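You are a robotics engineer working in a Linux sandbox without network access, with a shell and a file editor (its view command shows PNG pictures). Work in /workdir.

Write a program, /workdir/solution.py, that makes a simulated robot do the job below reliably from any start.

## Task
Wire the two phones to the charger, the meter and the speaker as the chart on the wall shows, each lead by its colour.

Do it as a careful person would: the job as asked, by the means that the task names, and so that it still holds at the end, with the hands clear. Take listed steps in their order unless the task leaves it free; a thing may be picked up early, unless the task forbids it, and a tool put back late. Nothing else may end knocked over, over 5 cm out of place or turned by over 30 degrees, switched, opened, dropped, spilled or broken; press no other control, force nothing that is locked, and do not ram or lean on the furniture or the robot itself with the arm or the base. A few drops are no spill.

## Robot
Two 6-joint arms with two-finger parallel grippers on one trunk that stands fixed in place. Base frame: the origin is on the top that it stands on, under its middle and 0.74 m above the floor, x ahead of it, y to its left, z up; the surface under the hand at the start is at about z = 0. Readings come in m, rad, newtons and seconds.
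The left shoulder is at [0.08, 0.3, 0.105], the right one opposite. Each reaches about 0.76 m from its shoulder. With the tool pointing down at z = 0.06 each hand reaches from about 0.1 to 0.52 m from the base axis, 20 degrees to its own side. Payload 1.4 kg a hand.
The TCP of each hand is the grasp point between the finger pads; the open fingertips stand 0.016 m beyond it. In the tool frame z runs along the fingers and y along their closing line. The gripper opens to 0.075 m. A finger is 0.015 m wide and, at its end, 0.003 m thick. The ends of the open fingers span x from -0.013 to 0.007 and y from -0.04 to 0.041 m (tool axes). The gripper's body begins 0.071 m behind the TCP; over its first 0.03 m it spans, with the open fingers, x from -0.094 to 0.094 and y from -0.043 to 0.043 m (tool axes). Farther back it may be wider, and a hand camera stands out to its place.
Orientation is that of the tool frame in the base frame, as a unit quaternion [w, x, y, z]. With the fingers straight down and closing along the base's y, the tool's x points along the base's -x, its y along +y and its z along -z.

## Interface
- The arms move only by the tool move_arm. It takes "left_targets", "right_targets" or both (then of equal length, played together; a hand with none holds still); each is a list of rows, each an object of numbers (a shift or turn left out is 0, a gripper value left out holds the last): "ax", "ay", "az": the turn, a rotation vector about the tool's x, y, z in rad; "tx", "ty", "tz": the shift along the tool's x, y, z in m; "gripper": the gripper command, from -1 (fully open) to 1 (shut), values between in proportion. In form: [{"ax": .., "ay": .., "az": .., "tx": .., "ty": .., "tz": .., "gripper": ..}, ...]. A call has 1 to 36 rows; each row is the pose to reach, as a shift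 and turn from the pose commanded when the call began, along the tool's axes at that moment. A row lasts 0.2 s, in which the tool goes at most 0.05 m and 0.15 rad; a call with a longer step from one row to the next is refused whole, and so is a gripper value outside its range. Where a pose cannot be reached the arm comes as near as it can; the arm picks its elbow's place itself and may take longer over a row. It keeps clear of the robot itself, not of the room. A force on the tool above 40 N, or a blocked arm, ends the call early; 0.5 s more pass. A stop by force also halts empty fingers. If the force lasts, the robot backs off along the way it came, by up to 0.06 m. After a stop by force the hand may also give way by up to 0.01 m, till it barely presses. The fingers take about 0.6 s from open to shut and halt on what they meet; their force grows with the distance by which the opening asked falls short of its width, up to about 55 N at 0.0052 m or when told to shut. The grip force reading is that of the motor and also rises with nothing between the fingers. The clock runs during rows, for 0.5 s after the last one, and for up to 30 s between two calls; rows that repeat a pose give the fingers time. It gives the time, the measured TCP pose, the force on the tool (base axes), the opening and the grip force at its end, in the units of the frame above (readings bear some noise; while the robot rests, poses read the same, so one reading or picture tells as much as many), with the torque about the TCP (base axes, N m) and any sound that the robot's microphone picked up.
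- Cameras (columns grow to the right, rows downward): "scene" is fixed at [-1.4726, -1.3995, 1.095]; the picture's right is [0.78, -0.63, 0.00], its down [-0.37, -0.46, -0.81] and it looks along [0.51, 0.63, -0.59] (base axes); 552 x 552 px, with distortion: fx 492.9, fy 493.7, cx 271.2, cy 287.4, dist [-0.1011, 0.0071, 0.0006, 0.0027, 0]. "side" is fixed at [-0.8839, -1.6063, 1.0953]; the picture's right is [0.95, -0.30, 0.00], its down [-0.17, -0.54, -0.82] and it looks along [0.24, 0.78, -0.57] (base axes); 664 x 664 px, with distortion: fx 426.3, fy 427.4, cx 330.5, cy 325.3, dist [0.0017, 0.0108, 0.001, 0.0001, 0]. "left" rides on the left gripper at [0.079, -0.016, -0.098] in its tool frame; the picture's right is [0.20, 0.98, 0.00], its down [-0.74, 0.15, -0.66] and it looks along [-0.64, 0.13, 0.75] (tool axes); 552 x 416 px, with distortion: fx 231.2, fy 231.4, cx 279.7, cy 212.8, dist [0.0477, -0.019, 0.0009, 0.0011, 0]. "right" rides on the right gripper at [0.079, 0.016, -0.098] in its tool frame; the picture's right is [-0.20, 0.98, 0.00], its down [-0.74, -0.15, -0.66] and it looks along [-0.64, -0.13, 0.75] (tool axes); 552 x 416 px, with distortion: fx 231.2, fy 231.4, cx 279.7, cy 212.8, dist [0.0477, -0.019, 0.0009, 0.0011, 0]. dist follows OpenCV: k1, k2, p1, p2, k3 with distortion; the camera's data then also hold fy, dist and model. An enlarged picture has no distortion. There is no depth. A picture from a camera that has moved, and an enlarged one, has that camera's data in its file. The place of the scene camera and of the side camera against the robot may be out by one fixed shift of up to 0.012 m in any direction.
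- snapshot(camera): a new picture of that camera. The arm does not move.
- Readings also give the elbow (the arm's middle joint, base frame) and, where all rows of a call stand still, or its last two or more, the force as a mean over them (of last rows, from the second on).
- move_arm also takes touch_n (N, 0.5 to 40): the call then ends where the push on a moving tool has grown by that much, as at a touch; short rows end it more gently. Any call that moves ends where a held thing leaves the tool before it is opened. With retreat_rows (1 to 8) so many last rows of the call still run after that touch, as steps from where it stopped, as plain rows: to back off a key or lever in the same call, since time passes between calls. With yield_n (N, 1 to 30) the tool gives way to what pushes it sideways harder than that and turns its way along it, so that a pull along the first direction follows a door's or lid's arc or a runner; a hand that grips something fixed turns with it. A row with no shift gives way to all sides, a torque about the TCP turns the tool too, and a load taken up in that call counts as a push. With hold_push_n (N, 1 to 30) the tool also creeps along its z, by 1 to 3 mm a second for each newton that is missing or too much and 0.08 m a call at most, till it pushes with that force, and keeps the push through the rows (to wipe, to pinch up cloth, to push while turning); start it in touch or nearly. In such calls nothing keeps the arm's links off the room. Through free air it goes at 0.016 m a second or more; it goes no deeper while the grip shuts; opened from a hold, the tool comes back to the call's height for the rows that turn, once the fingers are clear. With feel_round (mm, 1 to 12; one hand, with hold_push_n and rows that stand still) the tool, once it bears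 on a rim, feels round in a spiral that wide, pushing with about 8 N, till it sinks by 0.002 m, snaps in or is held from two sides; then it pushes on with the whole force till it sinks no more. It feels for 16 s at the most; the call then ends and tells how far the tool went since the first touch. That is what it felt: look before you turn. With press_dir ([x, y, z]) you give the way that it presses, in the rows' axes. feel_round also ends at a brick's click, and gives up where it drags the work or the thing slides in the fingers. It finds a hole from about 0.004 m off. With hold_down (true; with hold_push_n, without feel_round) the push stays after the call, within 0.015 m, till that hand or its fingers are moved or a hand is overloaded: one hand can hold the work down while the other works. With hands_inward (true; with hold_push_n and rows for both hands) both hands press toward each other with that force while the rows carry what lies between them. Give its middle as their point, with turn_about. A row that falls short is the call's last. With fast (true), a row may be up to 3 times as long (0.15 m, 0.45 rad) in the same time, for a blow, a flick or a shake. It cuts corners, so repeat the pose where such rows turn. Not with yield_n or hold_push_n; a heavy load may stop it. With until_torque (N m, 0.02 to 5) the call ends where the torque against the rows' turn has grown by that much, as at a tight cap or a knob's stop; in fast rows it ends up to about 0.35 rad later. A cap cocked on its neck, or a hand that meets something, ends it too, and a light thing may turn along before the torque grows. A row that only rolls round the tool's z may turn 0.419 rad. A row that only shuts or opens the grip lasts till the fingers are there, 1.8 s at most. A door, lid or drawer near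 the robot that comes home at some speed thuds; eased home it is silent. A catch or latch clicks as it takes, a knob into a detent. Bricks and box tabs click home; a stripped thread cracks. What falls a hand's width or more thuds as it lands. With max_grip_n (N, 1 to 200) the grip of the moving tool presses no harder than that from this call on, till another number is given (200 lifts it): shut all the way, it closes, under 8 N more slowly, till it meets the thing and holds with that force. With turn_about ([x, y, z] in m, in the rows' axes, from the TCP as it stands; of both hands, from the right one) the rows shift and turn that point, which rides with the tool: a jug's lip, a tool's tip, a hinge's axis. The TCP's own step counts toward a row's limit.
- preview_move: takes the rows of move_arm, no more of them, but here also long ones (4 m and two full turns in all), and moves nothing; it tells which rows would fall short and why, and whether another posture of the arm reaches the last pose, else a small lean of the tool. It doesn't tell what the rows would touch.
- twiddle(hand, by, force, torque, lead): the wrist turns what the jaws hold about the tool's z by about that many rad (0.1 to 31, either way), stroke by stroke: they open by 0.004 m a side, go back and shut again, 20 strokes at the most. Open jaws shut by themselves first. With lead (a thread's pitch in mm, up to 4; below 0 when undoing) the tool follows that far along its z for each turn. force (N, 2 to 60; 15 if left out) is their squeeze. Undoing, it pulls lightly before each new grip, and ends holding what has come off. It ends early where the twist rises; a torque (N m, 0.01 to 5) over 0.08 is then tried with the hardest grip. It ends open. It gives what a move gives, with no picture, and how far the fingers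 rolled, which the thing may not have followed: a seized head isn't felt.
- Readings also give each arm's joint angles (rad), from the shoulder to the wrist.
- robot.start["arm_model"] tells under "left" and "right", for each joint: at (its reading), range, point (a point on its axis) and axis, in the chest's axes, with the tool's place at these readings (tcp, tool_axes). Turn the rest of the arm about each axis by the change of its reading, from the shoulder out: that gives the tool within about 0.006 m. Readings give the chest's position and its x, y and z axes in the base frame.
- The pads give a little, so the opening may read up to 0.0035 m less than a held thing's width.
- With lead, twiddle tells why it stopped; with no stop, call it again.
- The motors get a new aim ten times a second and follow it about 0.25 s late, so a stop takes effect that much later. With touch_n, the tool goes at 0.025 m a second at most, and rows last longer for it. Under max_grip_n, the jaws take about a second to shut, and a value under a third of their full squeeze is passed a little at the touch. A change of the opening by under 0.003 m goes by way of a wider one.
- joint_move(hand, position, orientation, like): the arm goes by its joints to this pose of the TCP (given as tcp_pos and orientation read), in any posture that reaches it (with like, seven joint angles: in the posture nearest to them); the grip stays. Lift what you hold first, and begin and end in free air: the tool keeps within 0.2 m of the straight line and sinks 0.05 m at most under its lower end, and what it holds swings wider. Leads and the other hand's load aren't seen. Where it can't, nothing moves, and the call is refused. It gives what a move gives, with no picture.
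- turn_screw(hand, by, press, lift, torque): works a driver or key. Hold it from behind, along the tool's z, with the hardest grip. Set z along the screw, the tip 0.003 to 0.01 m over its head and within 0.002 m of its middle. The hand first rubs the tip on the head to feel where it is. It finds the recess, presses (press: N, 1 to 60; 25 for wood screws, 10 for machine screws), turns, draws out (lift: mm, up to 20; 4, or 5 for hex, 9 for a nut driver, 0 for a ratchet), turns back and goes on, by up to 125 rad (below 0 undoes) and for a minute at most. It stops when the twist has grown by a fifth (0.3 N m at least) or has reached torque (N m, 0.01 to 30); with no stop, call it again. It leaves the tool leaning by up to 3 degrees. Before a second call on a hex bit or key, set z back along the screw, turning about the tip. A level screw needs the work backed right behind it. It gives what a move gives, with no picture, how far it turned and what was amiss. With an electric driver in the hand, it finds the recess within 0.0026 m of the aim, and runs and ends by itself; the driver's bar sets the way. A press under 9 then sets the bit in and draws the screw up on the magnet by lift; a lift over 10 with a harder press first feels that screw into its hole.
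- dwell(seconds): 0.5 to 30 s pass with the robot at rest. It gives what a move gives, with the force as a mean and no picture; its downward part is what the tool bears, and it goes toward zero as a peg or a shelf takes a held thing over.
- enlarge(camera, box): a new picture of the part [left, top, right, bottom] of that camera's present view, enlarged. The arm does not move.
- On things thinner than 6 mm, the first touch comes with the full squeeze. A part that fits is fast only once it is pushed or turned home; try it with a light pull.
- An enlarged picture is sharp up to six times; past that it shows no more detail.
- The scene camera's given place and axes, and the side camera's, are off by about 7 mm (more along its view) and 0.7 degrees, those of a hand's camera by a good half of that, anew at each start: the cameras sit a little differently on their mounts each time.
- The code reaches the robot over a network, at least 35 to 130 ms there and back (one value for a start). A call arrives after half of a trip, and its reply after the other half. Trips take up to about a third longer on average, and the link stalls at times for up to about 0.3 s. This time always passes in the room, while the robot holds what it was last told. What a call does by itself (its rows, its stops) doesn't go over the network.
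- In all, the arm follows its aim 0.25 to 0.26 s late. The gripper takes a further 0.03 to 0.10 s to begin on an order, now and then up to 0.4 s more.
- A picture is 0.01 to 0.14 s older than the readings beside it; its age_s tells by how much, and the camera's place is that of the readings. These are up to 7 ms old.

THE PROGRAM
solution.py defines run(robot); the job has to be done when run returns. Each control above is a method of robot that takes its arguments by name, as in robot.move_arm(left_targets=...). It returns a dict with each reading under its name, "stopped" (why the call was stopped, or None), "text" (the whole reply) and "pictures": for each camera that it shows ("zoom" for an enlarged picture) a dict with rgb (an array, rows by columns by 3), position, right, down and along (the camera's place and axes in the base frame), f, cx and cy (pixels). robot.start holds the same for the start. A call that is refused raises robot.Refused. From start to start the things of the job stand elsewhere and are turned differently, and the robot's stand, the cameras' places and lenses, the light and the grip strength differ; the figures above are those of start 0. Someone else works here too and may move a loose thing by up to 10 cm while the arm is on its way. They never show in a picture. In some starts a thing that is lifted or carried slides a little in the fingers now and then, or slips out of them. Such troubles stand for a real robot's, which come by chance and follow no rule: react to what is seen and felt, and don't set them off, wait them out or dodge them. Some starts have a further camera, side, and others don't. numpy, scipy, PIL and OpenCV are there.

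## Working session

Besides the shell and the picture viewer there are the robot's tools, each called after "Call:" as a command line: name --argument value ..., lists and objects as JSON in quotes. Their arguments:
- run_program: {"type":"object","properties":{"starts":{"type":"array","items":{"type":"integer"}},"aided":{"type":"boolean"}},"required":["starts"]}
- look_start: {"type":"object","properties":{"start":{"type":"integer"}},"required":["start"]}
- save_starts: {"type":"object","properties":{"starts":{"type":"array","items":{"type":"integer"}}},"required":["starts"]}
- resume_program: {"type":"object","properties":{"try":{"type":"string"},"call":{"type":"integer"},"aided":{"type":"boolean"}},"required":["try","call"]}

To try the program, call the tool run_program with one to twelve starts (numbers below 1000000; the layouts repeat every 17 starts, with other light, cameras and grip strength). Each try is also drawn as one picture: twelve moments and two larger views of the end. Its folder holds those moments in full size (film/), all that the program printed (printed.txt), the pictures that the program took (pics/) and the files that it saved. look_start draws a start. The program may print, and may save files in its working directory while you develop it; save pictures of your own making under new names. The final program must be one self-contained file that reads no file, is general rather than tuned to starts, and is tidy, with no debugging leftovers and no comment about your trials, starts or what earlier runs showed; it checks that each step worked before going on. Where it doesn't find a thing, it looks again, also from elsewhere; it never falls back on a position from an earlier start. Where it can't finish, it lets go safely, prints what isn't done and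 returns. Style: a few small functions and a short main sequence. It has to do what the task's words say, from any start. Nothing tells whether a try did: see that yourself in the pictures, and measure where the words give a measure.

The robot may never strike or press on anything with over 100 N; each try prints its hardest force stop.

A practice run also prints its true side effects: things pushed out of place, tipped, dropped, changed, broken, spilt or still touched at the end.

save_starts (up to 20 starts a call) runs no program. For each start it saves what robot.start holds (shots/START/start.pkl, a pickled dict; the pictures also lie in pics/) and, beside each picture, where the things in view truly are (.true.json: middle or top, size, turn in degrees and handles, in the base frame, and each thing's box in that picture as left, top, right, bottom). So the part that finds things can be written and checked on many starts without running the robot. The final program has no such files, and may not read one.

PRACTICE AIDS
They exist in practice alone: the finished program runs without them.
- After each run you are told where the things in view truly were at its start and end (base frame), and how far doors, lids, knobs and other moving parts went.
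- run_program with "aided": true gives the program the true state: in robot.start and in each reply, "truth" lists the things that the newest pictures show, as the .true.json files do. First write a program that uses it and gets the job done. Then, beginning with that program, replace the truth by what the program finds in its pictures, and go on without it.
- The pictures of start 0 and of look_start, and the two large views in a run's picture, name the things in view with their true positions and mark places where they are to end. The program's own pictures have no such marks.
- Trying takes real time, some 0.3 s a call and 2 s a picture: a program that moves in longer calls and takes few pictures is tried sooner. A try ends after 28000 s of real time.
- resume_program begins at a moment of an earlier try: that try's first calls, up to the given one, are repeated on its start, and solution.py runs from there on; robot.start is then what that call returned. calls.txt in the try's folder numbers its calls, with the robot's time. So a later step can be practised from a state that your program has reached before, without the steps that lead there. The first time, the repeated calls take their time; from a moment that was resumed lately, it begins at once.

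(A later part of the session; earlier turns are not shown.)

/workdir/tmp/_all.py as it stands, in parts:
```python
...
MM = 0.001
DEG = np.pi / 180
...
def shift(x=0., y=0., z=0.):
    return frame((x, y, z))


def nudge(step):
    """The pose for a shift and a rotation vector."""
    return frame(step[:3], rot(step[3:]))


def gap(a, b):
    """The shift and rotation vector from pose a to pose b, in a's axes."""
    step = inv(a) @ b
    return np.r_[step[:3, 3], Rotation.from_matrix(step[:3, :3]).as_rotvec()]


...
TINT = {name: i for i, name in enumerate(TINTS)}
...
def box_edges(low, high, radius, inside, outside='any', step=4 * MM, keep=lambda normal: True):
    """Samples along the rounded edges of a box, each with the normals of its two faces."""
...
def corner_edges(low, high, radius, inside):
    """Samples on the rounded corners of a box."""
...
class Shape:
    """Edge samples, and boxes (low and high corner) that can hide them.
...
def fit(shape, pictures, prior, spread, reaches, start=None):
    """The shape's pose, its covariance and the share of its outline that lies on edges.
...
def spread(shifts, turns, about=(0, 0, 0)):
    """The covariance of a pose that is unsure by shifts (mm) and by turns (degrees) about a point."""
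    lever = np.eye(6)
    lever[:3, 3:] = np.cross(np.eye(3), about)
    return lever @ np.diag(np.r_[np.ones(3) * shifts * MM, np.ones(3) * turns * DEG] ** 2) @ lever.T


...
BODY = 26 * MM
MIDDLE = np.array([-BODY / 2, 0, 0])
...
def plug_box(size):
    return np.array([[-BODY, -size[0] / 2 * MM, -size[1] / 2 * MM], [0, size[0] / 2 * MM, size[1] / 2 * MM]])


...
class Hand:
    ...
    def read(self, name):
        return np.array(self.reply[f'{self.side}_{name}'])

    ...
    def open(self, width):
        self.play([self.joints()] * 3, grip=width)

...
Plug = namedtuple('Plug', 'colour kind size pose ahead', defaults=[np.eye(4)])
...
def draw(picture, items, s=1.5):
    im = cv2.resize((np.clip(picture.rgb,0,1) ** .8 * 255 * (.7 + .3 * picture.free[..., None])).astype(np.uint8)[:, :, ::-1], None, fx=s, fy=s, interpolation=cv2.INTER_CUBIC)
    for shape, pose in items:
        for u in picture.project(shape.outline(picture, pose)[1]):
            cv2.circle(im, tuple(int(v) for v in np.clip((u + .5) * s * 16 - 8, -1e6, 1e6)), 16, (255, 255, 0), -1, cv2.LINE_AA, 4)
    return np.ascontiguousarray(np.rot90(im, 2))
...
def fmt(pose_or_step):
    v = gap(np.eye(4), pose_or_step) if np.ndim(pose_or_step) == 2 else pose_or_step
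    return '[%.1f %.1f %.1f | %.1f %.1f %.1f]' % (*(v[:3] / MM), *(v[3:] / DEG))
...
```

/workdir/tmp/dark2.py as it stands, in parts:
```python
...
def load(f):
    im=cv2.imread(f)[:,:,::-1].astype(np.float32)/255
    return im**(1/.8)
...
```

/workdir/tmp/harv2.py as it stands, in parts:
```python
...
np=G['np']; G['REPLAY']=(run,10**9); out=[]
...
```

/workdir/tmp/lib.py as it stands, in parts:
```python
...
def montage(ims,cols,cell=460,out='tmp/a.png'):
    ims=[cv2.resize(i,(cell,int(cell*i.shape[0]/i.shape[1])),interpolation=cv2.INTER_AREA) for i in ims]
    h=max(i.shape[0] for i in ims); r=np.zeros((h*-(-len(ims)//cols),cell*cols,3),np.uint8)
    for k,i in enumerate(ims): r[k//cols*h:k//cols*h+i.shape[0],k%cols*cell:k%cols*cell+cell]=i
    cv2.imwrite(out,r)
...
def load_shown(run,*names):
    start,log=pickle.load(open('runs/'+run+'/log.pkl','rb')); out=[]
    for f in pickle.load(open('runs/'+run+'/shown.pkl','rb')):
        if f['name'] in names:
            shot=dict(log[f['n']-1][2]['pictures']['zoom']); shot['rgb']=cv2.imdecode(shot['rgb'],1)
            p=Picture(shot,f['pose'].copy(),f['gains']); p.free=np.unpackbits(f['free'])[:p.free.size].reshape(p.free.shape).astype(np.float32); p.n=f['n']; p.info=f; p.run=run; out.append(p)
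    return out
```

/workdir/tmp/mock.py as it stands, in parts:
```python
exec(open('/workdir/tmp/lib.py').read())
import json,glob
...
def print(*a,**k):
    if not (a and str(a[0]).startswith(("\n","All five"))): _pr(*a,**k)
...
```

```bash
cd /workdir; cat dev/g_job.py; cat dev/hook.py; cat tmp/lib.py
```

```text
# ---------------------------------------------------------------- the leads

LOOP_DEPTH, LOOP_MARGIN = -.2, .015  # how far a connected lead's loop reaches, behind and beside its sockets
SPAN = .22  # plugs of one lead that are farther apart drag each other
SIDING = np.array([-.1, .35, 0])  # beside the shelf, where a lead can wait out of the way
MOST_LIFTS, MOST_MOVES, ROUNDS = 3, 14, 3
Move = namedtuple('Move', 'cost plug grasp socket direct goal')


class Lead:
    """A lead with its two sockets, left one first."""

    def __init__(self, colour, sockets):
        self.colour, self.sockets = colour, sockets
        self.ys = [socket_pose(name)[1, 3] for name in sockets]
        self.place = np.array([-.12, np.mean(self.ys), 0])  # where its loose plugs were last
        self.moves, self.moves_aside, self.lifts = 0, 0, 0

    def loose(self, bench):
        return [name for name in self.sockets if name not in bench.seated]

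    def other(self, socket):
        return self.sockets[socket == self.sockets[0]]

    def side(self, socket):
        """1 for the left end and -1 for the right one."""
        return 1 if socket == self.sockets[0] else -1

    def inside(self, place):
        """How far a place lies within the stretch of table that its plugs and its loop will take up."""
        margin = LOOP_MARGIN + .3 * max(place[0] + .1, 0)
        return min(place[0] - LOOP_DEPTH, place[1] - min(self.ys) + margin, max(self.ys) + margin - place[1])

    def covers(self, place):
        return self.inside(place) > 0

    def costs(self, bench, hand, side, anchor):
        """For each spot on the table, how badly it suits a plug that belongs to one side of its other end's place."""
        others = bench.clutter(set(LEAD_COLOURS) - {self.colour})
        risk = cv2.GaussianBlur(cv2.dilate(others, np.ones((27, 35))), (0, 0), 13)[::10, ::10].ravel()
        (x, y, _), beside, from_base = SPOTS.T, (SPOTS[:, 1] - anchor[1]) * side, SPOTS + hand.errors[18:]
        barred = (x > -.08) | (y < -.32) | (y > .42) | (hand.outward * from_base[:, 1] < -.16)
        awkward = (beside < .05) | (norm(SPOTS - anchor, axis=1) > SPAN) | (from_base[:, 0] < .27)
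        for arm, lean in product(bench.hands, (0, .05 * side)):
            awkward |= norm((from_base - arm.points[0] - [0, lean, 0])[:, :2], axis=1) < .265
        return np.hypot(x + .12, beside - .08) + .35 * risk + .4 * awkward + barred


def read_chart(bench):
    """The leads that the chart on the wall shows."""
    for x, y in ((-.12, -.03), (-.06, -.03), (-.12, .04)):
        bench.hand.travel(tool((x, y, .23), 0, 80 * DEG))
        picture = bench.hand.look(np.array([.2, -.035, .2]), .52)
        show('chart', picture)  #D
        colours = chart_colours(picture)
        if colours:
            return [Lead(colour, [name for name, line in zip(SOCKETS, colours) if line == colour])
                    for colour in LEAD_COLOURS]
    raise Trouble('the chart cannot be read')


def choose_lead(bench, leads):
    """The lead to connect next, and the leftmost of those that its loop would lie over, or None.

    It is the one that has been begun, or else the one that would lie over the fewest others.
    """
    views = [view for y in (.2, -.02, -.24)[::bench.hand.outward] if (view := bench.look_over([-.13, y]))]
    seen = {lead: [middle(pose) for view in views for pose in spot_plugs(view, lead.colour, .77)] for lead in leads}
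    for lead in filter(seen.get, leads):
        lead.place = np.median(seen[lead], 0)
        say('survey', lead.colour, np.round(np.array(seen[lead])[:, :2] * 1000).astype(int).tolist())  #D
    buried = {lead: [other for other in leads if other is not lead and any(map(lead.covers, seen[other]))]
              for lead in leads}
    lead = min(leads, key=lambda lead: (len(lead.loose(bench)), not lead.lifts, len(buried[lead]),
                                        -max([other.place[1] for other in buried[lead]] or [0])))
    say('ORDER', lead.colour, {lead.colour: [other.colour for other in buried[lead]] for lead in leads})  #D
    return lead, max(buried[lead], key=lambda other: other.place[1], default=None)


def snag(bench, leads, plug):
    """How badly other leads, above all connected ones, cross a plug's cable close behind it."""
    behind = np.arange(.03, .13, MM)
    pixels = TopView.pixels(carry(plug.pose, grid(-behind, np.arange(-6, 7, 3) * MM, [0]))).reshape(len(behind), -1, 2)
    return max((.5 if lead.loose(bench) else 3) * (peek(bench.maps[lead.colour], pixels).mean(1) * (.13 - behind)).max()
               for lead in leads if lead.colour != plug.colour) / .1


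def sockets_for(bench, lead, plug):
    """The free sockets that suit a plug. A lead keeps the bend that it lay in, so its left end belongs on the left."""
    fitting = [name for name in lead.loose(bench) if plug.kind in (SOCKETS[name][1], 'cable')]
    if len(fitting) < 2:
        return fitting
    beside = grid(np.linspace(-.16, 0, 80), np.r_[-.08:-.012:MM, .013:.081:MM], [0])
    rest = peek(bench.maps[lead.colour], TopView.pixels(carry(plug.pose @ plug.ahead, beside)))
    say('  side', lead.colour, fmt(plug.pose), round(rest[beside[:, 1] > 0].sum()), round(rest[beside[:, 1] < 0].sum()))  #D
    return [fitting[int(rest @ np.sign(beside[:, 1]) > 0)]]


def laid_out(lead, socket, others):
    """Whether a lead has been lifted clear, and its other plug has come to lie flat where it can wait."""
    for other in others:
        way, twisted = middle(other.pose) - socket_pose(socket)[:3, 3], curled(other.pose, 85) or leans(other)
        if other.kind != 'cable' and not twisted and way[1] * lead.side(socket) < -.02 and norm(way) < SPAN + .03:
            return lead.lifts > 0
    return lead.lifts >= MOST_LIFTS


def possible_moves(bench, leads, lead, plug, others, aside):
    """The ways to take a plug straight into a socket, or else to a better spot or aside, with their costs.

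    A move with a goal lifts the whole lead. Only a plain grip does that, as others would kink the cable.
    A plug by a connected lead's loop goes in first, as its other end would drag it under that.
    """
    both_loose, grip = len(lead.loose(bench)) == 2, grasp_pose(plug.size)
    in_loop = max(other.inside(middle(plug.pose)) * (not other.loose(bench)) for other in leads)
    for grasp, socket in product(possible_grasps(bench, plug), sockets_for(bench, lead, plug)):
        hand, seat, side = grasp.hand, socket_pose(socket), lead.side(socket)
        goal = SIDING + [0, .04 * side, 0] if aside else seat[:3, 3]
        outward = hand.outward * (goal[1] + hand.errors[19])
        leeway = hand.leeway(upright(plug.pose) @ grip, seat @ grip, shift(0, 0, .06) @ seat @ grip)
        plain = plug.kind != 'cable' and not on_edge(plug) and not grasp.turn
        ready = not both_loose or not aside and laid_out(lead, socket, others)
        direct = plain and ready and grasp.tilt == TILT and leeway > .08
        if direct:
            cost = .5 * max(.25 - leeway, 0) + .03 * (plug.kind != 'A') - 3 * in_loop
        elif plug.kind == 'cable':
            cost = 2.3 + .2 * grasp.turn + abs(grasp.tilt) + (plug.pose[0, 3] > -.09) - .3 * outward
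        else:
            cost = 1 + .8 * (not plain) + .1 * grasp.turn + abs(grasp.tilt - 22 * DEG) - .3 * outward
        cost += 2.5 * bench.tries(plug) + (grasp.cramp > 0) + .8 * grasp.cramp / MM - MM * (hand is bench.hand)
        if both_loose and not direct:
            cost += snag(bench, leads, plug)
        if both_loose and plain and not direct:
            goal = goal + [0, hand.outward * max(-.1 - outward, 0), 0]
            yield Move(cost + lead.costs(bench, hand, -side, goal).min(), plug, grasp, socket, direct, goal)
        else:
            yield Move(cost, plug, grasp, socket, direct, None)


def lay_out(bench, lead, move):
    """Lift a lead clear and lay it down again; gives the spot of its other plug.

    The held plug first goes forward, so that cables that cross its own slide off behind it.
    """
    hand, side = move.grasp.hand, lead.side(move.socket)
    landing = SPOTS[np.argmin(lead.costs(bench, hand, -side, move.goal))]
    say('LAID', side, landing[:2] * 1000)  #D
    lift(hand, *carry(move.plug.pose, [.1, 0, 0])[:2])
    lay(hand, landing, side)
    lead.lifts += 1
    return landing


def make_move(bench, lead, move):
    """Pick up a plug and plug it in; or lay its lead out, or just move it, and put it down.

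    A plug that is twisted by its connected end is laid down on the other side of that.
    """
    plug, hand, side, other = move.plug, move.grasp.hand, lead.side(move.socket), lead.other(move.socket)
    say('MOVE', lead.colour, move.socket, move.plug.size, fmt(move.plug.pose), move.direct, hand.side, round(move.grasp.tilt / DEG), round(move.grasp.turn), 'cost %.2f' % move.cost, move.goal if move.goal is None else move.goal[:2] * 1000, hand.reply['clock'])  #D
    place = middle(plug.pose @ plug.ahead)
    lead.place, anchor = place - [0, side * .04, 0], place - [0, side * .08, 0]
    if other in bench.seated:
        lead.place, anchor = place, socket_pose(other)[:3, 3]
        side = 1 if (place[1] > anchor[1]) != (on_edge(plug) or curled(plug.pose @ plug.ahead, 115)) else -1
    exact = pick(bench, plug, move.grasp)
    try:
        if move.goal is not None:
            lead.place = anchor = lay_out(bench, lead, move)
        elif move.direct and exact:
            return plug_in(bench, plug, move.socket)
    except bench.mishaps as mishap:
        if not hand.holds():
            raise
        print(f'Laying a plug down again: {mishap}')
    spot = put_down(bench, plug, move.grasp, lead.costs(bench, hand, side, anchor), anchor)
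    lead.place = spot if other in bench.seated else (spot + anchor) / 2


def handle(bench, leads, lead, aside):
    """Make the cheapest move with a lead, again and again, till it has been laid out or both ends are in."""
    while lead.loose(bench) and lead.moves < MOST_MOVES:
        lead.moves += 1
        try:
            plugs = find_plugs(bench, lead.colour, [SOCKETS[name][1] for name in lead.loose(bench)], lead.place)
            moves = [move for i, plug in enumerate(plugs)
                     for move in possible_moves(bench, leads, lead, plug, plugs[:i] + plugs[i + 1:], aside)]
            if not moves:
                lead.moves = MOST_MOVES
                return print(f'No loose {lead.colour} plug is in sight and within reach.')
            make_move(bench, lead, move := min(moves, key=lambda move: move.cost))
            if move.goal is not None:
                return None
        except bench.mishaps as mishap:
            print(f'Trying again: {mishap}')
            free_hand(bench)


def inspect(bench, leads):
    """Look whether each plug is still in its socket."""
    colours = {name: lead.colour for lead in leads for name in lead.sockets}
    for hand in bench.hands:
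        hand.heard.discard('pop')
    for y in (.135, -.04, -.205)[::bench.hand.outward]:
        view = bench.look_over([-.06, y])
        for name in [name for name in bench.seated if view and abs(socket_pose(name)[1, 3] - y) < .07]:
            seat, shape = socket_pose(name), plug_shape(PLUGS[SOCKETS[name][1]][:2], colours[name])
            picture = bench.hand.look(middle(seat), .08)
            picture.pose = view.pose
            pose, _, share = fit(shape, [picture], seat, spread((3, 1, 1), (1, 1, 1)), (4, 2, 1))
            say('inspect', name, fmt(gap(seat, pose)), round(share, 2), len(shape.outline(picture, pose)[0])); show('inspect', picture, (shape, pose))  #D
            if share < .35 and len(shape.outline(picture, seat)[0]) > 40:
                bench.seated.remove(name)


def connect(bench, leads):
    """Plug in the loose leads. One that would end up under another's loop is first laid aside."""
    for lead in leads:
        lead.moves = lead.lifts = 0
    while waiting := [lead for lead in leads if lead.loose(bench) and lead.moves < MOST_MOVES]:
        lead, in_the_way = choose_lead(bench, waiting)
        if in_the_way and in_the_way.moves_aside < 2 == len(in_the_way.loose(bench)) == len(lead.loose(bench)):
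            handle(bench, leads, in_the_way, aside=True)
            in_the_way.moves_aside += 1
            in_the_way.lifts = lead.lifts = 0
        else:
            handle(bench, leads, lead, aside=False)
        if any('pop' in hand.heard for hand in bench.hands):
            inspect(bench, leads)


def run(robot):
    bench, leads = Bench(robot), None
    for _ in range(ROUNDS):
        try:
            for hand in bench.hands * (not leads):
                calibrate(bench, hand)
            leads = leads or read_chart(bench)
            connect(bench, leads)
            inspect(bench, leads)
        except bench.mishaps as mishap:
            print(f'Starting over: {mishap}')
        if len(bench.seated) == len(SOCKETS):
            break
    with suppress(*bench.mishaps):
        bench.hand.park()
    empty = [name for name in SOCKETS if name not in bench.seated]
    print(f'Not plugged in: {", ".join(empty)}' if empty else 'All five leads are plugged in.')
    print('\n' * 3 + ' ' * 3000 + '.')  #D

# ---- development hook
import pickle, time, os, traceback
np.set_printoptions(suppress=True, precision=2, linewidth=200)
class Rec:
    def __init__(s, robot, replay=None, upto=0):
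        s.robot = robot; s.log = []; s.replay = []; s.Refused = getattr(robot, 'Refused', Exception)
        if replay:
            s.start, log = load_log(replay); s.replay = log[:upto]
        else: s.start = robot.start
    def __getattr__(s, name):
        def call(**k):
            if len(s.log) > 950: raise RuntimeError('development cap')
            if s.replay:
                n, k0, r = s.replay.pop(0); assert n == name, (n, name, len(s.log))
            else:
                if s.robot is None: raise SystemExit('log over')
                r = getattr(s.robot, name)(**k)
            s.log.append((name, k, r))
            for l in r['text'].split('\n'):
                if name != 'enlarge' and not l.startswith(('stops so far', 'left_', 'right_', 'chest', 'clock', 'left joints', 'right joints')): print('  ![%d]' % len(s.log), l[:300])
            return r
        return call
    def dump(s):
        log = []
        for n, k, r in s.log:
            r = dict(r); r.pop('text', None) if False else None
            if r.get('pictures'): r['pictures'] = {c: dict(p, rgb=cv2.imencode('.png', p['rgb'])[1]) for c, p in r['pictures'].items()}
            log.append((n, k, r))
        pickle.dump((s.start, log), open('log.pkl', 'wb'))
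def load_log(path):
    start, log = pickle.load(open(path + '/log.pkl', 'rb'))
    for n, k, r in log:
        for p in (r.get('pictures') or {}).values(): p['rgb'] = cv2.imdecode(p['rgb'], 1)
    return start, log
def draw(picture, items, s=1.5):
    im = cv2.resize((np.clip(picture.rgb,0,1) ** .8 * 255 * (.7 + .3 * picture.free[..., None])).astype(np.uint8)[:, :, ::-1], None, fx=s, fy=s, interpolation=cv2.INTER_CUBIC)
    for shape, pose in items:
        for u in picture.project(shape.outline(picture, pose)[1]):
            cv2.circle(im, tuple(int(v) for v in np.clip((u + .5) * s * 16 - 8, -1e6, 1e6)), 16, (255, 255, 0), -1, cv2.LINE_AA, 4)
    return np.ascontiguousarray(np.rot90(im, 2))
def show(name, picture, *items):
    cv2.imwrite('d%03d_%s.jpg' % (len(REC.log), name), draw(picture, items))
def fmt(pose_or_step):
    v = gap(np.eye(4), pose_or_step) if np.ndim(pose_or_step) == 2 else pose_or_step
    return '[%.1f %.1f %.1f | %.1f %.1f %.1f]' % (*(v[:3] / MM), *(v[3:] / DEG))
def say(*a): print('[%d]' % len(REC.log), *a)
_main = run
def run(robot):
    global REC
    REC = Rec(robot, *REPLAY)
    try: _main(REC)
    except Exception: traceback.print_exc(file=__import__('sys').stdout)
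    finally:
        if robot is not None: REC.dump()
import sys,os; os.chdir('/workdir')
FILES=[f for f in ('a_geom.py','b_vision.py','c_things.py','d_hand.py','e_find.py','f_handle.py','g_job.py') if os.path.exists('dev/'+f)]
src='def run(r):pass\n'+''.join(open('dev/'+f).read() for f in FILES)+'\nREPLAY=()\n'+open('dev/hook.py').read()
open('tmp/_all.py','w').write(src)
exec(compile(src,'tmp/_all.py','exec'))
class Fake:
    def __init__(s,start): s.start=start
def montage(ims,cols,cell=460,out='tmp/a.png'):
    ims=[cv2.resize(i,(cell,int(cell*i.shape[0]/i.shape[1])),interpolation=cv2.INTER_AREA) for i in ims]
    h=max(i.shape[0] for i in ims); r=np.zeros((h*-(-len(ims)//cols),cell*cols,3),np.uint8)
    for k,i in enumerate(ims): r[k//cols*h:k//cols*h+i.shape[0],k%cols*cell:k%cols*cell+cell]=i
    cv2.imwrite(out,r)
def load_fits(run):
    start,log=pickle.load(open(run+'/log.pkl','rb')); fits=pickle.load(open(run+'/fits.pkl','rb'))
    def pic(f):
        shot=dict(log[f['n']-1][2]['pictures']['zoom']); shot['rgb']=cv2.imdecode(shot['rgb'],1)
        p=Picture(shot,f['pose'].copy(),f['gains']); p.free=np.unpackbits(f['free'])[:p.free.size].reshape(p.free.shape).astype(np.float32); return p
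    return fits,pic
def load_shown(run,*names):
    start,log=pickle.load(open('runs/'+run+'/log.pkl','rb')); out=[]
    for f in pickle.load(open('runs/'+run+'/shown.pkl','rb')):
        if f['name'] in names:
            shot=dict(log[f['n']-1][2]['pictures']['zoom']); shot['rgb']=cv2.imdecode(shot['rgb'],1)
            p=Picture(shot,f['pose'].copy(),f['gains']); p.free=np.unpackbits(f['free'])[:p.free.size].reshape(p.free.shape).astype(np.float32); p.n=f['n']; p.info=f; p.run=run; out.append(p)
    return out
```

```bash
cd /workdir; cat tmp/harv2.py; ls runs | tail -30; ls runs/*/shown.pkl; df -h /workdir | tail -1; grep -n -E "held|aim|push|SEATED|MOVE" runs/036_start213/printed.txt | sed -n 1,110p | cut -c1-150
```

```text
# replays a run offline with its own solution.py and stores the pictures given to show() (overs, examine, plug, shut ...)
import sys,os,pickle,io,contextlib,time
run=os.path.abspath(sys.argv[1]); d='/tmp/hv_'+os.path.basename(run); os.makedirs(d,exist_ok=True); os.chdir(d)
G={'__name__':'x'}; exec(compile(open(run+'/solution.py').read(),'s','exec'),G)
np=G['np']; G['REPLAY']=(run,10**9); out=[]
Pic=G['Picture']; init=Pic.__init__
def init2(s,shot,pose,gains): init(s,shot,pose,gains); s.n=len(G['REC'].log); s.gains=gains
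Pic.__init__=init2
def show(name,p,*items):
    L=sys._getframe(1).f_locals
    out.append(dict(name=name,n=p.n,pose=p.pose.copy(),gains=p.gains,free=np.packbits(p.free>.5),poses=[i[1] for i in items],
        args={k:(tuple(L[k]) if k=='plug' else L[k]) for k in ('colour','kinds','sizes','near','plug') if k in L}))
G['show']=show; t=time.time()
try:
    with contextlib.redirect_stdout(io.StringIO()): G['run'](None)
except SystemExit: pass
pickle.dump(out,open(run+'/shown.pkl','wb')); print(os.path.basename(run),len(out),len(G['REC'].log),round(time.time()-t))
031_start61
031_start67
032_start67
033_start67
034_start49
034_start67
035_start170
035_start171
035_start172
035_start173
035_start174
035_start175
035_start177
035_start178
035_start182
035_start183
035_start184
035_start186
036_start204
036_start210
036_start211
036_start212
036_start213
036_start216
036_start217
036_start218
036_start219
036_start220
036_start228
036_start233
runs/014_start0/shown.pkl
runs/014_start10/shown.pkl
runs/014_start2/shown.pkl
runs/014_start4/shown.pkl
runs/016_start17/shown.pkl
runs/016_start18/shown.pkl
runs/016_start20/shown.pkl
runs/016_start21/shown.pkl
runs/016_start24/shown.pkl
runs/016_start25/shown.pkl
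runs/016_start26/shown.pkl
runs/016_start27/shown.pkl
runs/016_start29/shown.pkl
runs/016_start31/shown.pkl
runs/016_start32/shown.pkl
runs/016_start33/shown.pkl
runs/017_start17/shown.pkl
runs/017_start24/shown.pkl
runs/017_start25/shown.pkl
runs/017_start33/shown.pkl
runs/018_start13/shown.pkl
runs/018_start5/shown.pkl
runs/018_start6/shown.pkl
runs/018_start9/shown.pkl
runs/019_start0/shown.pkl
runs/019_start10/shown.pkl
runs/020_start12/shown.pkl
runs/020_start16/shown.pkl
runs/020_start8/shown.pkl
runs/022_start41/shown.pkl
runs/022_start46/shown.pkl
runs/023_start34/shown.pkl
runs/023_start42/shown.pkl
runs/023_start63/shown.pkl
runs/034_start49/shown.pkl
runs/036_start212/shown.pkl
runs/036_start213/shown.pkl
/dev/vda        252G  7.7G   74G  10% /
33:[43] MOVE orange meter IN (13, 8) [-35.0 50.6 3.6 | -0.9 0.1 17.1] False left 22 0 cost 0.90 [-100.  310.] 55.8
62:[71] MOVE black speaker AUX (10, 10) [-136.3 235.1 6.3 | -29.9 -7.7 36.4] False left 22 0 cost 0.93 [  0. 155.] 106.1
88:[98] MOVE black speaker AUX (10, 10) [-104.4 159.5 4.8 | 0.8 -2.5 -11.7] True left 40 0 cost 0.03 None 156.1
95:[107]  held [-2.4 0.1 -0.3 | -0.0 0.1 -0.1] 0.85
98:[111]  aim [-0.9 -0.8 -0.4 | 0.3 0.0 0.0]
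100:[113]  aim [0.1 0.8 0.7 | -0.1 0.2 0.3]
102:[115]  aim [-1.0 0.2 -0.1 | 0.0 0.0 -0.1]
104:[117]   push 0 [2.2 0.1 0.9 | 0.0 0.0 0.0] [-2.1  0.  -0.8] set()
106:[119]   push 2 [4.4 0.0 0.9 | 0.0 0.0 0.0] [-3.4  1.   0. ] set()
108:[121]   push 4.5 [8.1 0.0 0.9 | 0.0 0.0 0.0] [-4.5  0.   0.8] set()
110:[123]   push 7 [9.7 0.1 0.9 | 0.0 0.0 0.0] [-8.2  0.2  1.7] set()
113:[125]   push 10 [13.8 0.2 0.9 | 0.0 0.0 0.0] [-11.    1.3  -1.3] {'snap'}
114:[127] SEATED speaker AUX
117:[132] MOVE black white phone jack (10, 10) [-96.6 64.0 4.9 | -0.1 -2.0 -35.4] True left 40 0 cost 0.03 None 193.5
124:[141]  held [-1.4 0.1 1.1 | 0.0 -2.7 -0.0] 0.76
127:[145]  aim [-0.5 -1.3 0.4 | 0.1 -0.4 0.2]
129:[147]  aim [-0.4 0.7 -0.3 | -0.2 0.4 -0.2]
131:[149]   push 0 [-1.2 0.0 -0.7 | 0.0 0.0 0.0] [-2.  -0.7 -1. ] set()
133:[151]   push 2 [-1.1 -0.0 -0.8 | 0.0 0.0 0.0] [-2.9  0.   1.1] set()
135:[153]   push 4.5 [-1.0 -0.0 -0.8 | 0.0 0.0 0.0] [-6.6  0.5  0.2] set()
137:[155]   push 7 [-0.9 -0.0 -0.8 | 0.0 0.0 0.0] [-6.8 -1.1  2.3] set()
139:[157]   push 10 [-0.7 -0.1 -0.6 | 0.0 0.0 0.0] [-10.6  -0.4   2. ] set()
141:[159]   push 13 [-0.4 -0.1 -0.1 | 0.0 0.0 0.0] [-14.1  -0.5   1.7] set()
143:[161]   push 0 [-9.0 1.5 -1.5 | 0.0 0.0 0.0] [ 0.6 -0.1 -0.1] set()
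144:[164]  held [-1.4 0.0 1.2 | -0.1 -3.0 -0.0] 0.65
147:[168]  aim [1.4 -0.7 0.8 | -0.1 0.2 -0.1]
149:[170]  aim [-0.2 0.0 0.5 | -0.2 0.0 -0.1]
151:[172]   push 0 [-1.2 0.2 -0.5 | 0.0 0.0 0.0] [-1.  -0.5  0.7] set()
153:[174]   push 2 [-1.0 0.3 -0.6 | 0.0 0.0 0.0] [-3.4  0.   0.8] set()
155:[176]   push 4.5 [-1.0 0.3 -0.6 | 0.0 0.0 0.0] [-3.7 -0.4 -0.8] set()
157:[178]   push 7 [-0.7 0.2 -0.3 | 0.0 0.0 0.0] [-8.   0.4  0.2] set()
159:[180]   push 10 [-0.5 0.2 -0.1 | 0.0 0.0 0.0] [-10.5   0.1   1.7] set()
161:[182]   push 13 [-0.4 0.2 -0.0 | 0.0 0.0 0.0] [-12.5  -0.2   1.7] set()
163:[184]   push 0 [-9.1 0.8 -0.3 | 0.0 0.0 0.0] [ 1.4 -0.1  0.4] set()
164:[187]  held [-1.4 0.0 1.1 | -0.0 -2.9 -0.0] 0.59
167:[191]  aim [-0.8 0.7 0.2 | -0.2 0.1 -0.0]
169:[193]  aim [1.6 0.2 0.3 | 0.3 -0.0 -0.2]
171:[195]   push 0 [-1.1 -0.7 0.3 | 0.0 0.0 0.0] [-1.4  0.6 -0.8] set()
173:[197]   push 2 [-1.0 -0.7 -0.5 | 0.0 0.0 0.0] [-2.7 -1.3  2.5] set()
175:[199]   push 4.5 [-0.9 -0.7 -0.5 | 0.0 0.0 0.0] [-7.5  2.   0.1] set()
177:[201]   push 7 [-0.8 -0.7 -0.4 | 0.0 0.0 0.0] [-8.1 -0.5  0.5] set()
179:[203]   push 10 [-0.6 -0.7 -0.3 | 0.0 0.0 0.0] [-10.    1.    1.1] set()
181:[205]   push 13 [-0.4 -0.7 -0.1 | 0.0 0.0 0.0] [-13.4   0.4  -0.2] set()
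183:[207]   push 0 [-10.0 1.5 0.5 | 0.0 0.0 0.0] [ 1.9 -0.4  0.7] set()
188:[216] MOVE black white phone jack (10, 10) [-94.3 65.4 5.0 | -1.7 0.0 -32.7] True left 40 0 cost 0.03 None 276.9
195:[225]  held [-1.0 0.0 0.8 | -0.1 -2.6 0.0] 0.63
198:[229]  aim [-0.7 0.4 1.3 | -0.2 -0.2 0.2]
200:[231]  aim [0.3 0.1 -0.5 | 0.1 0.1 -0.1]
202:[233]   push 0 [-1.5 0.1 -1.8 | 0.0 0.0 0.0] [-1.8  0.6  0.2] set()
204:[235]   push 2 [-1.3 0.1 -2.5 | 0.0 0.0 0.0] [-3.8  0.5  0.7] set()
206:[237]   push 4.5 [-1.1 0.0 -2.5 | 0.0 0.0 0.0] [-5.8  0.8  0.5] set()
208:[239]   push 0 [-8.0 0.9 -1.9 | 0.0 0.0 0.0] [-0.3  0.4  0.4] set()
209:[242]  held [-0.9 -0.0 0.8 | -0.1 -2.5 -0.0] 0.72
212:[246]  aim [-1.4 -0.3 0.9 | -0.0 -0.2 -0.1]
214:[248]  aim [0.3 -0.7 0.8 | -0.1 0.1 -0.1]
216:[250]  aim [-0.2 1.3 -1.9 | 0.1 0.0 0.1]
218:[252]  aim [0.9 -0.1 1.4 | 0.0 0.0 -0.2]
220:[254]  aim [-0.7 0.4 0.4 | -0.0 -0.1 0.3]
222:[256]   push 0 [-1.3 -0.1 -0.4 | 0.0 0.0 0.0] [-2.5 -0.2  0.8] set()
224:[258]   push 2 [-1.2 -0.1 -0.4 | 0.0 0.0 0.0] [-4.   1.7  0.3] set()
226:[260]   push 4.5 [-1.0 -0.1 -0.5 | 0.0 0.0 0.0] [-4.8 -1.   1.2] set()
228:[262]   push 7 [-0.9 -0.1 -0.4 | 0.0 0.0 0.0] [-8.   0.2  2.8] set()
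230:[264]   push 10 [-0.6 -0.2 -0.3 | 0.0 0.0 0.0] [-12.6   0.7   2.7] set()
232:[266]   push 13 [-0.3 -0.2 -0.1 | 0.0 0.0 0.0] [-14.3   0.6   2. ] set()
234:[268]   push 0 [-9.0 1.2 0.7 | 0.0 0.0 0.0] [0.1 0.1 1. ] set()
235:[271]  held [-1.0 -0.0 0.8 | -0.1 -2.6 -0.0] 0.67
238:[275]  aim [-0.0 0.4 1.0 | 0.2 -0.1 0.3]
240:[277]  aim [0.5 -0.6 1.0 | -0.1 -0.2 0.0]
242:[279]  aim [-0.5 0.0 -1.2 | 0.0 0.1 -0.1]
244:[281]  aim [-0.5 0.4 0.6 | -0.1 0.0 -0.0]
246:[283]   push 0 [-1.2 0.6 -0.5 | 0.0 0.0 0.0] [-1.7  0.4  0.5] set()
248:[285]   push 2 [-1.1 0.6 -0.6 | 0.0 0.0 0.0] [-3.5 -0.1  2.5] set()
250:[287]   push 4.5 [-0.8 0.6 -0.7 | 0.0 0.0 0.0] [-6.5 -0.4  2.2] set()
252:[289]   push 7 [-0.9 0.5 -0.7 | 0.0 0.0 0.0] [-8.3  0.3  1.4] set()
254:[291]   push 10 [-0.7 0.5 -0.7 | 0.0 0.0 0.0] [-11.4   0.5   1.2] set()
256:[293]   push 13 [-0.6 0.5 -0.6 | 0.0 0.0 0.0] [-13.    0.6   1.5] set()
258:[295]   push 0 [-9.0 -0.7 2.4 | 0.0 0.0 0.0] [0.8 0.2 0.1] set()
263:[304] MOVE black white phone jack (10, 10) [-92.7 65.4 5.1 | -1.7 0.0 -31.8] True left 40 0 cost 0.03 None 366.6
270:[313]  held [-1.0 0.0 0.7 | -0.1 -2.3 -0.0] 0.65
273:[317]  aim [-0.2 0.7 0.3 | 0.2 0.7 0.4]
275:[319]  aim [0.6 -1.5 0.4 | -0.1 -0.5 0.0]
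277:[321]  aim [-0.8 0.0 0.0 | 0.1 0.1 -0.3]
279:[323]   push 0 [-1.4 -0.3 -1.0 | 0.0 0.0 0.0] [-3.  -0.3 -0.3] set()
281:[325]   push 2 [-1.3 -0.2 -1.5 | 0.0 0.0 0.0] [-2.  -0.7  0.1] set()
283:[327]   push 4.5 [-1.2 -0.2 -1.6 | 0.0 0.0 0.0] [-3.5 -0.6  2.7] set()
285:[329]   push 0 [-9.0 2.3 -2.0 | 0.0 0.0 0.0] [ 0.8 -0.7  0.8] set()
286:[332]  held [-0.8 0.0 -0.2 | -0.1 -0.2 0.0] 0.69
289:[336]  aim [-0.6 1.0 -0.9 | 0.2 0.4 0.1]
291:[338]  aim [-0.7 0.8 -0.2 | 0.1 0.1 0.1]
293:[340]  aim [0.8 -0.9 -0.3 | -0.2 -0.2 -0.1]
295:[342]  aim [0.0 0.0 1.5 | 0.0 -0.3 -0.0]
297:[344]  aim [0.2 0.3 -0.3 | 0.1 0.2 0.1]
299:[346]   push 0 [-0.8 0.3 -0.3 | 0.0 0.0 0.0] [-2.8  0.   0.2] set()
301:[348]   push 2 [-0.4 0.1 0.1 | 0.0 0.0 0.0] [-3.9 -0.6  1.9] set()
303:[350]   push 4.5 [5.1 -0.0 2.1 | 0.0 0.0 0.0] [-3.  -0.9 -0.7] set()
305:[352]   push 7 [8.2 -0.0 1.8 | 0.0 0.0 0.0] [-8.5 -0.6 -1. ] set()
308:[354]   push 10 [12.6 -0.1 1.8 | 0.0 0.0 0.0] [-10.7   0.4   0.4] {'snap'}
309:[356] SEATED white phone jack
328:[370] MOVE red speaker 5 V (11, 11) [-56.6 2.8 5.0 | -0.8 0.5 7.2] False left 22 0 cost 0.99 [  0. 195.] 441.5
353:[398] MOVE red speaker 5 V (11, 11) [-96.6 141.8 4.5 | -0.2 3.8 -4.1] True left 40 0 cost -0.05 None 492.9
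360:[407]  held [-0.0 0.4 0.4 | -0.6 -1.6 0.1] 0.87
363:[411]  aim [-0.5 0.4 0.7 | 0.1 0.4 0.1]
365:[413]  aim [0.1 -0.5 0.6 | 0.0 -0.2 -0.4]
367:[415]   push 0 [0.2 -0.1 -0.7 | 0.0 0.0 0.0] [-1.1  0.4  0.2] set()
369:[417]   push 2 [3.0 0.4 0.7 | 0.0 0.0 0.0] [-1.5  0.4 -0.2] set()
371:[419]   push 4.5 [4.8 0.3 0.7 | 0.0 0.0 0.0] [-4.3  0.7 -0.8] set()
373:[421]   push 7 [6.1 0.3 0.9 | 0.0 0.0 0.0] [-8.7  0.7 -0.2] set()
376:[423]   push 10 [10.3 0.3 0.9 | 0.0 0.0 0.0] [-8.4  0.4 -2.3] {'snap'}
377:[425] SEATED speaker 5 V
380:[430] MOVE red charger 5 V (11, 11) [-100.0 55.9 4.9 | 0.7 0.5 -38.3] True left 40 0 cost 0.03 None 527.8
```

```bash
cd /workdir; nproc; (ls -d runs/036_start{204,210,211,216,217,218,219,220,228,233} | xargs -P 2 -n 1 python3 tmp/harv2.py > tmp/harv.log 2>&1 &) 
cat > tmp/t_held.py <<'E'
exec(open('/workdir/tmp/lib.py').read())
import glob
def shape2(size, colour, mode):
    body, neck = plug_box(size), np.array([[-9, -2.9, -2.9], [0, 2.9, 2.9]]) * MM - [BODY, 0, 0]
    edges = np.r_[box_edges(*body, 2 * MM, colour, step=MM), corner_edges(*body, 2 * MM, colour)]
    black = colour == 'black'
    front_top=(edges['at'][:, 2] > 0) & (edges['at'][:, 0] > -3 * MM)
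    edges['radius'] -= (.27 if black else .1) * MM
    edges['inside'][black | front_top] = TINT['any']
    edges['hole'] = black if mode==0 else black & ~front_top
    if mode==2: edges['radius'][front_top]=1.9*MM
    return Shape([edges], [body + [[.8 * MM], [-.8 * MM]], neck], .2 * black)
ims=[]
for run in sys.argv[1:]:
    start,log=pickle.load(open('runs/'+run+'/log.pkl','rb'))
    txt=open('runs/'+run+'/printed.txt').read().split('\n')
    for p in load_shown(run,'held'):
        plug=Plug(*p.info['args']['plug'])
        if plug.colour!='black': continue
        l=[t for t in txt if t.startswith('[%d]  held'%p.n)][0]
        v=np.array([float(x) for x in l.split('held [')[1].split(']')[0].replace('|','').split()])*[MM,MM,MM,DEG,DEG,DEG]
        prior=p.info['poses'][0]@inv(nudge(v))
        out=[]
        for mode in (0,1,2):
            sh=shape2(plug.size,'black',mode)
            pose,_,share=fit(sh,[p],prior,spread((3.5,.4,2),(1,3,.7),MIDDLE),(5,3,2,1,1))
            out.append('%s %.2f tipz %.1f'%(fmt(gap(prior,pose)),share,gap(prior@shift(.014),pose@shift(.014))[2]/MM))
            if mode==1: ims.append(draw(p,[(sh,pose)]))
        print(run[-3:],p.n,' || '.join(out))
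montage(ims[:12],4,345)
E
python3 tmp/t_held.py 036_start213 036_start212
```

```text
2
213 107 [-2.4 0.1 -0.3 | -0.0 0.1 -0.1] 0.85 tipz -0.3 || [-2.4 0.1 -0.3 | -0.0 0.1 -0.1] 0.85 tipz -0.3 || [-2.3 0.1 -0.5 | -0.0 0.6 -0.1] 0.85 tipz -0.6
213 141 [-1.5 0.1 1.1 | 0.0 -2.7 -0.1] 0.76 tipz 1.8 || [-1.0 0.1 -0.2 | -0.0 0.3 -0.1] 0.88 tipz -0.3 || [-1.0 0.1 -0.4 | -0.0 0.8 -0.1] 0.88 tipz -0.6
213 164 [-1.3 0.0 1.2 | -0.1 -3.0 -0.0] 0.65 tipz 1.9 || [-0.8 0.0 -0.3 | -0.1 0.2 -0.1] 0.88 tipz -0.3 || [-0.8 0.0 -0.5 | -0.1 0.7 -0.1] 0.88 tipz -0.6
213 187 [-1.3 0.0 1.1 | -0.1 -3.0 -0.0] 0.59 tipz 1.8 || [-0.8 0.0 -0.3 | -0.1 0.2 -0.1] 0.88 tipz -0.4 || [-0.8 0.0 -0.5 | -0.1 0.7 -0.1] 0.88 tipz -0.7
213 225 [-1.0 0.0 0.8 | -0.1 -2.6 0.0] 0.63 tipz 1.4 || [-0.5 0.0 -0.7 | -0.2 0.7 -0.1] 0.75 tipz -0.8 || [-0.4 0.0 -0.9 | -0.2 1.1 -0.1] 0.79 tipz -1.2
213 242 [-0.9 -0.0 0.8 | -0.1 -2.5 -0.0] 0.72 tipz 1.4 || [-0.4 0.0 -0.6 | -0.2 0.7 -0.1] 0.79 tipz -0.8 || [-0.4 0.0 -0.8 | -0.2 1.1 -0.1] 0.83 tipz -1.1
213 271 [-1.0 -0.0 0.8 | -0.1 -2.6 -0.0] 0.67 tipz 1.4 || [-0.5 0.0 -0.7 | -0.2 0.7 -0.1] 0.79 tipz -0.9 || [-0.5 0.0 -0.9 | -0.2 1.2 -0.1] 0.83 tipz -1.2
213 313 [-1.0 -0.0 0.7 | -0.1 -2.3 -0.0] 0.71 tipz 1.2 || [-0.5 0.0 -0.7 | -0.1 0.9 -0.0] 0.94 tipz -0.9 || [-0.5 0.0 -0.9 | -0.1 1.4 -0.0] 0.94 tipz -1.3
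213 332 [-1.1 -0.0 0.7 | -0.1 -2.3 -0.0] 0.71 tipz 1.3 || [-0.6 0.0 -0.7 | -0.1 0.9 -0.0] 0.94 tipz -1.0 || [-0.6 0.0 -0.9 | -0.2 1.4 -0.0] 0.94 tipz -1.3
212 106 [-1.4 0.1 -0.6 | -0.1 0.4 -0.1] 0.71 tipz -0.7 || [-1.4 0.1 -0.6 | -0.1 0.4 -0.1] 0.71 tipz -0.7 || [-1.4 0.1 -0.8 | -0.1 0.9 -0.1] 0.71 tipz -1.0
212 140 [-2.1 0.1 -0.4 | -0.2 0.6 -0.1] 0.73 tipz -0.6 || [-2.1 0.1 -0.4 | -0.2 0.6 -0.1] 0.73 tipz -0.6 || [-2.1 0.1 -0.6 | -0.2 1.1 -0.1] 0.73 tipz -0.9
212 163 [-2.0 0.1 -0.4 | -0.2 0.5 -0.1] 0.71 tipz -0.5 || [-1.9 0.1 -0.4 | -0.2 0.5 -0.1] 0.71 tipz -0.5 || [-1.9 0.1 -0.6 | -0.2 1.0 -0.1] 0.71 tipz -0.9
```

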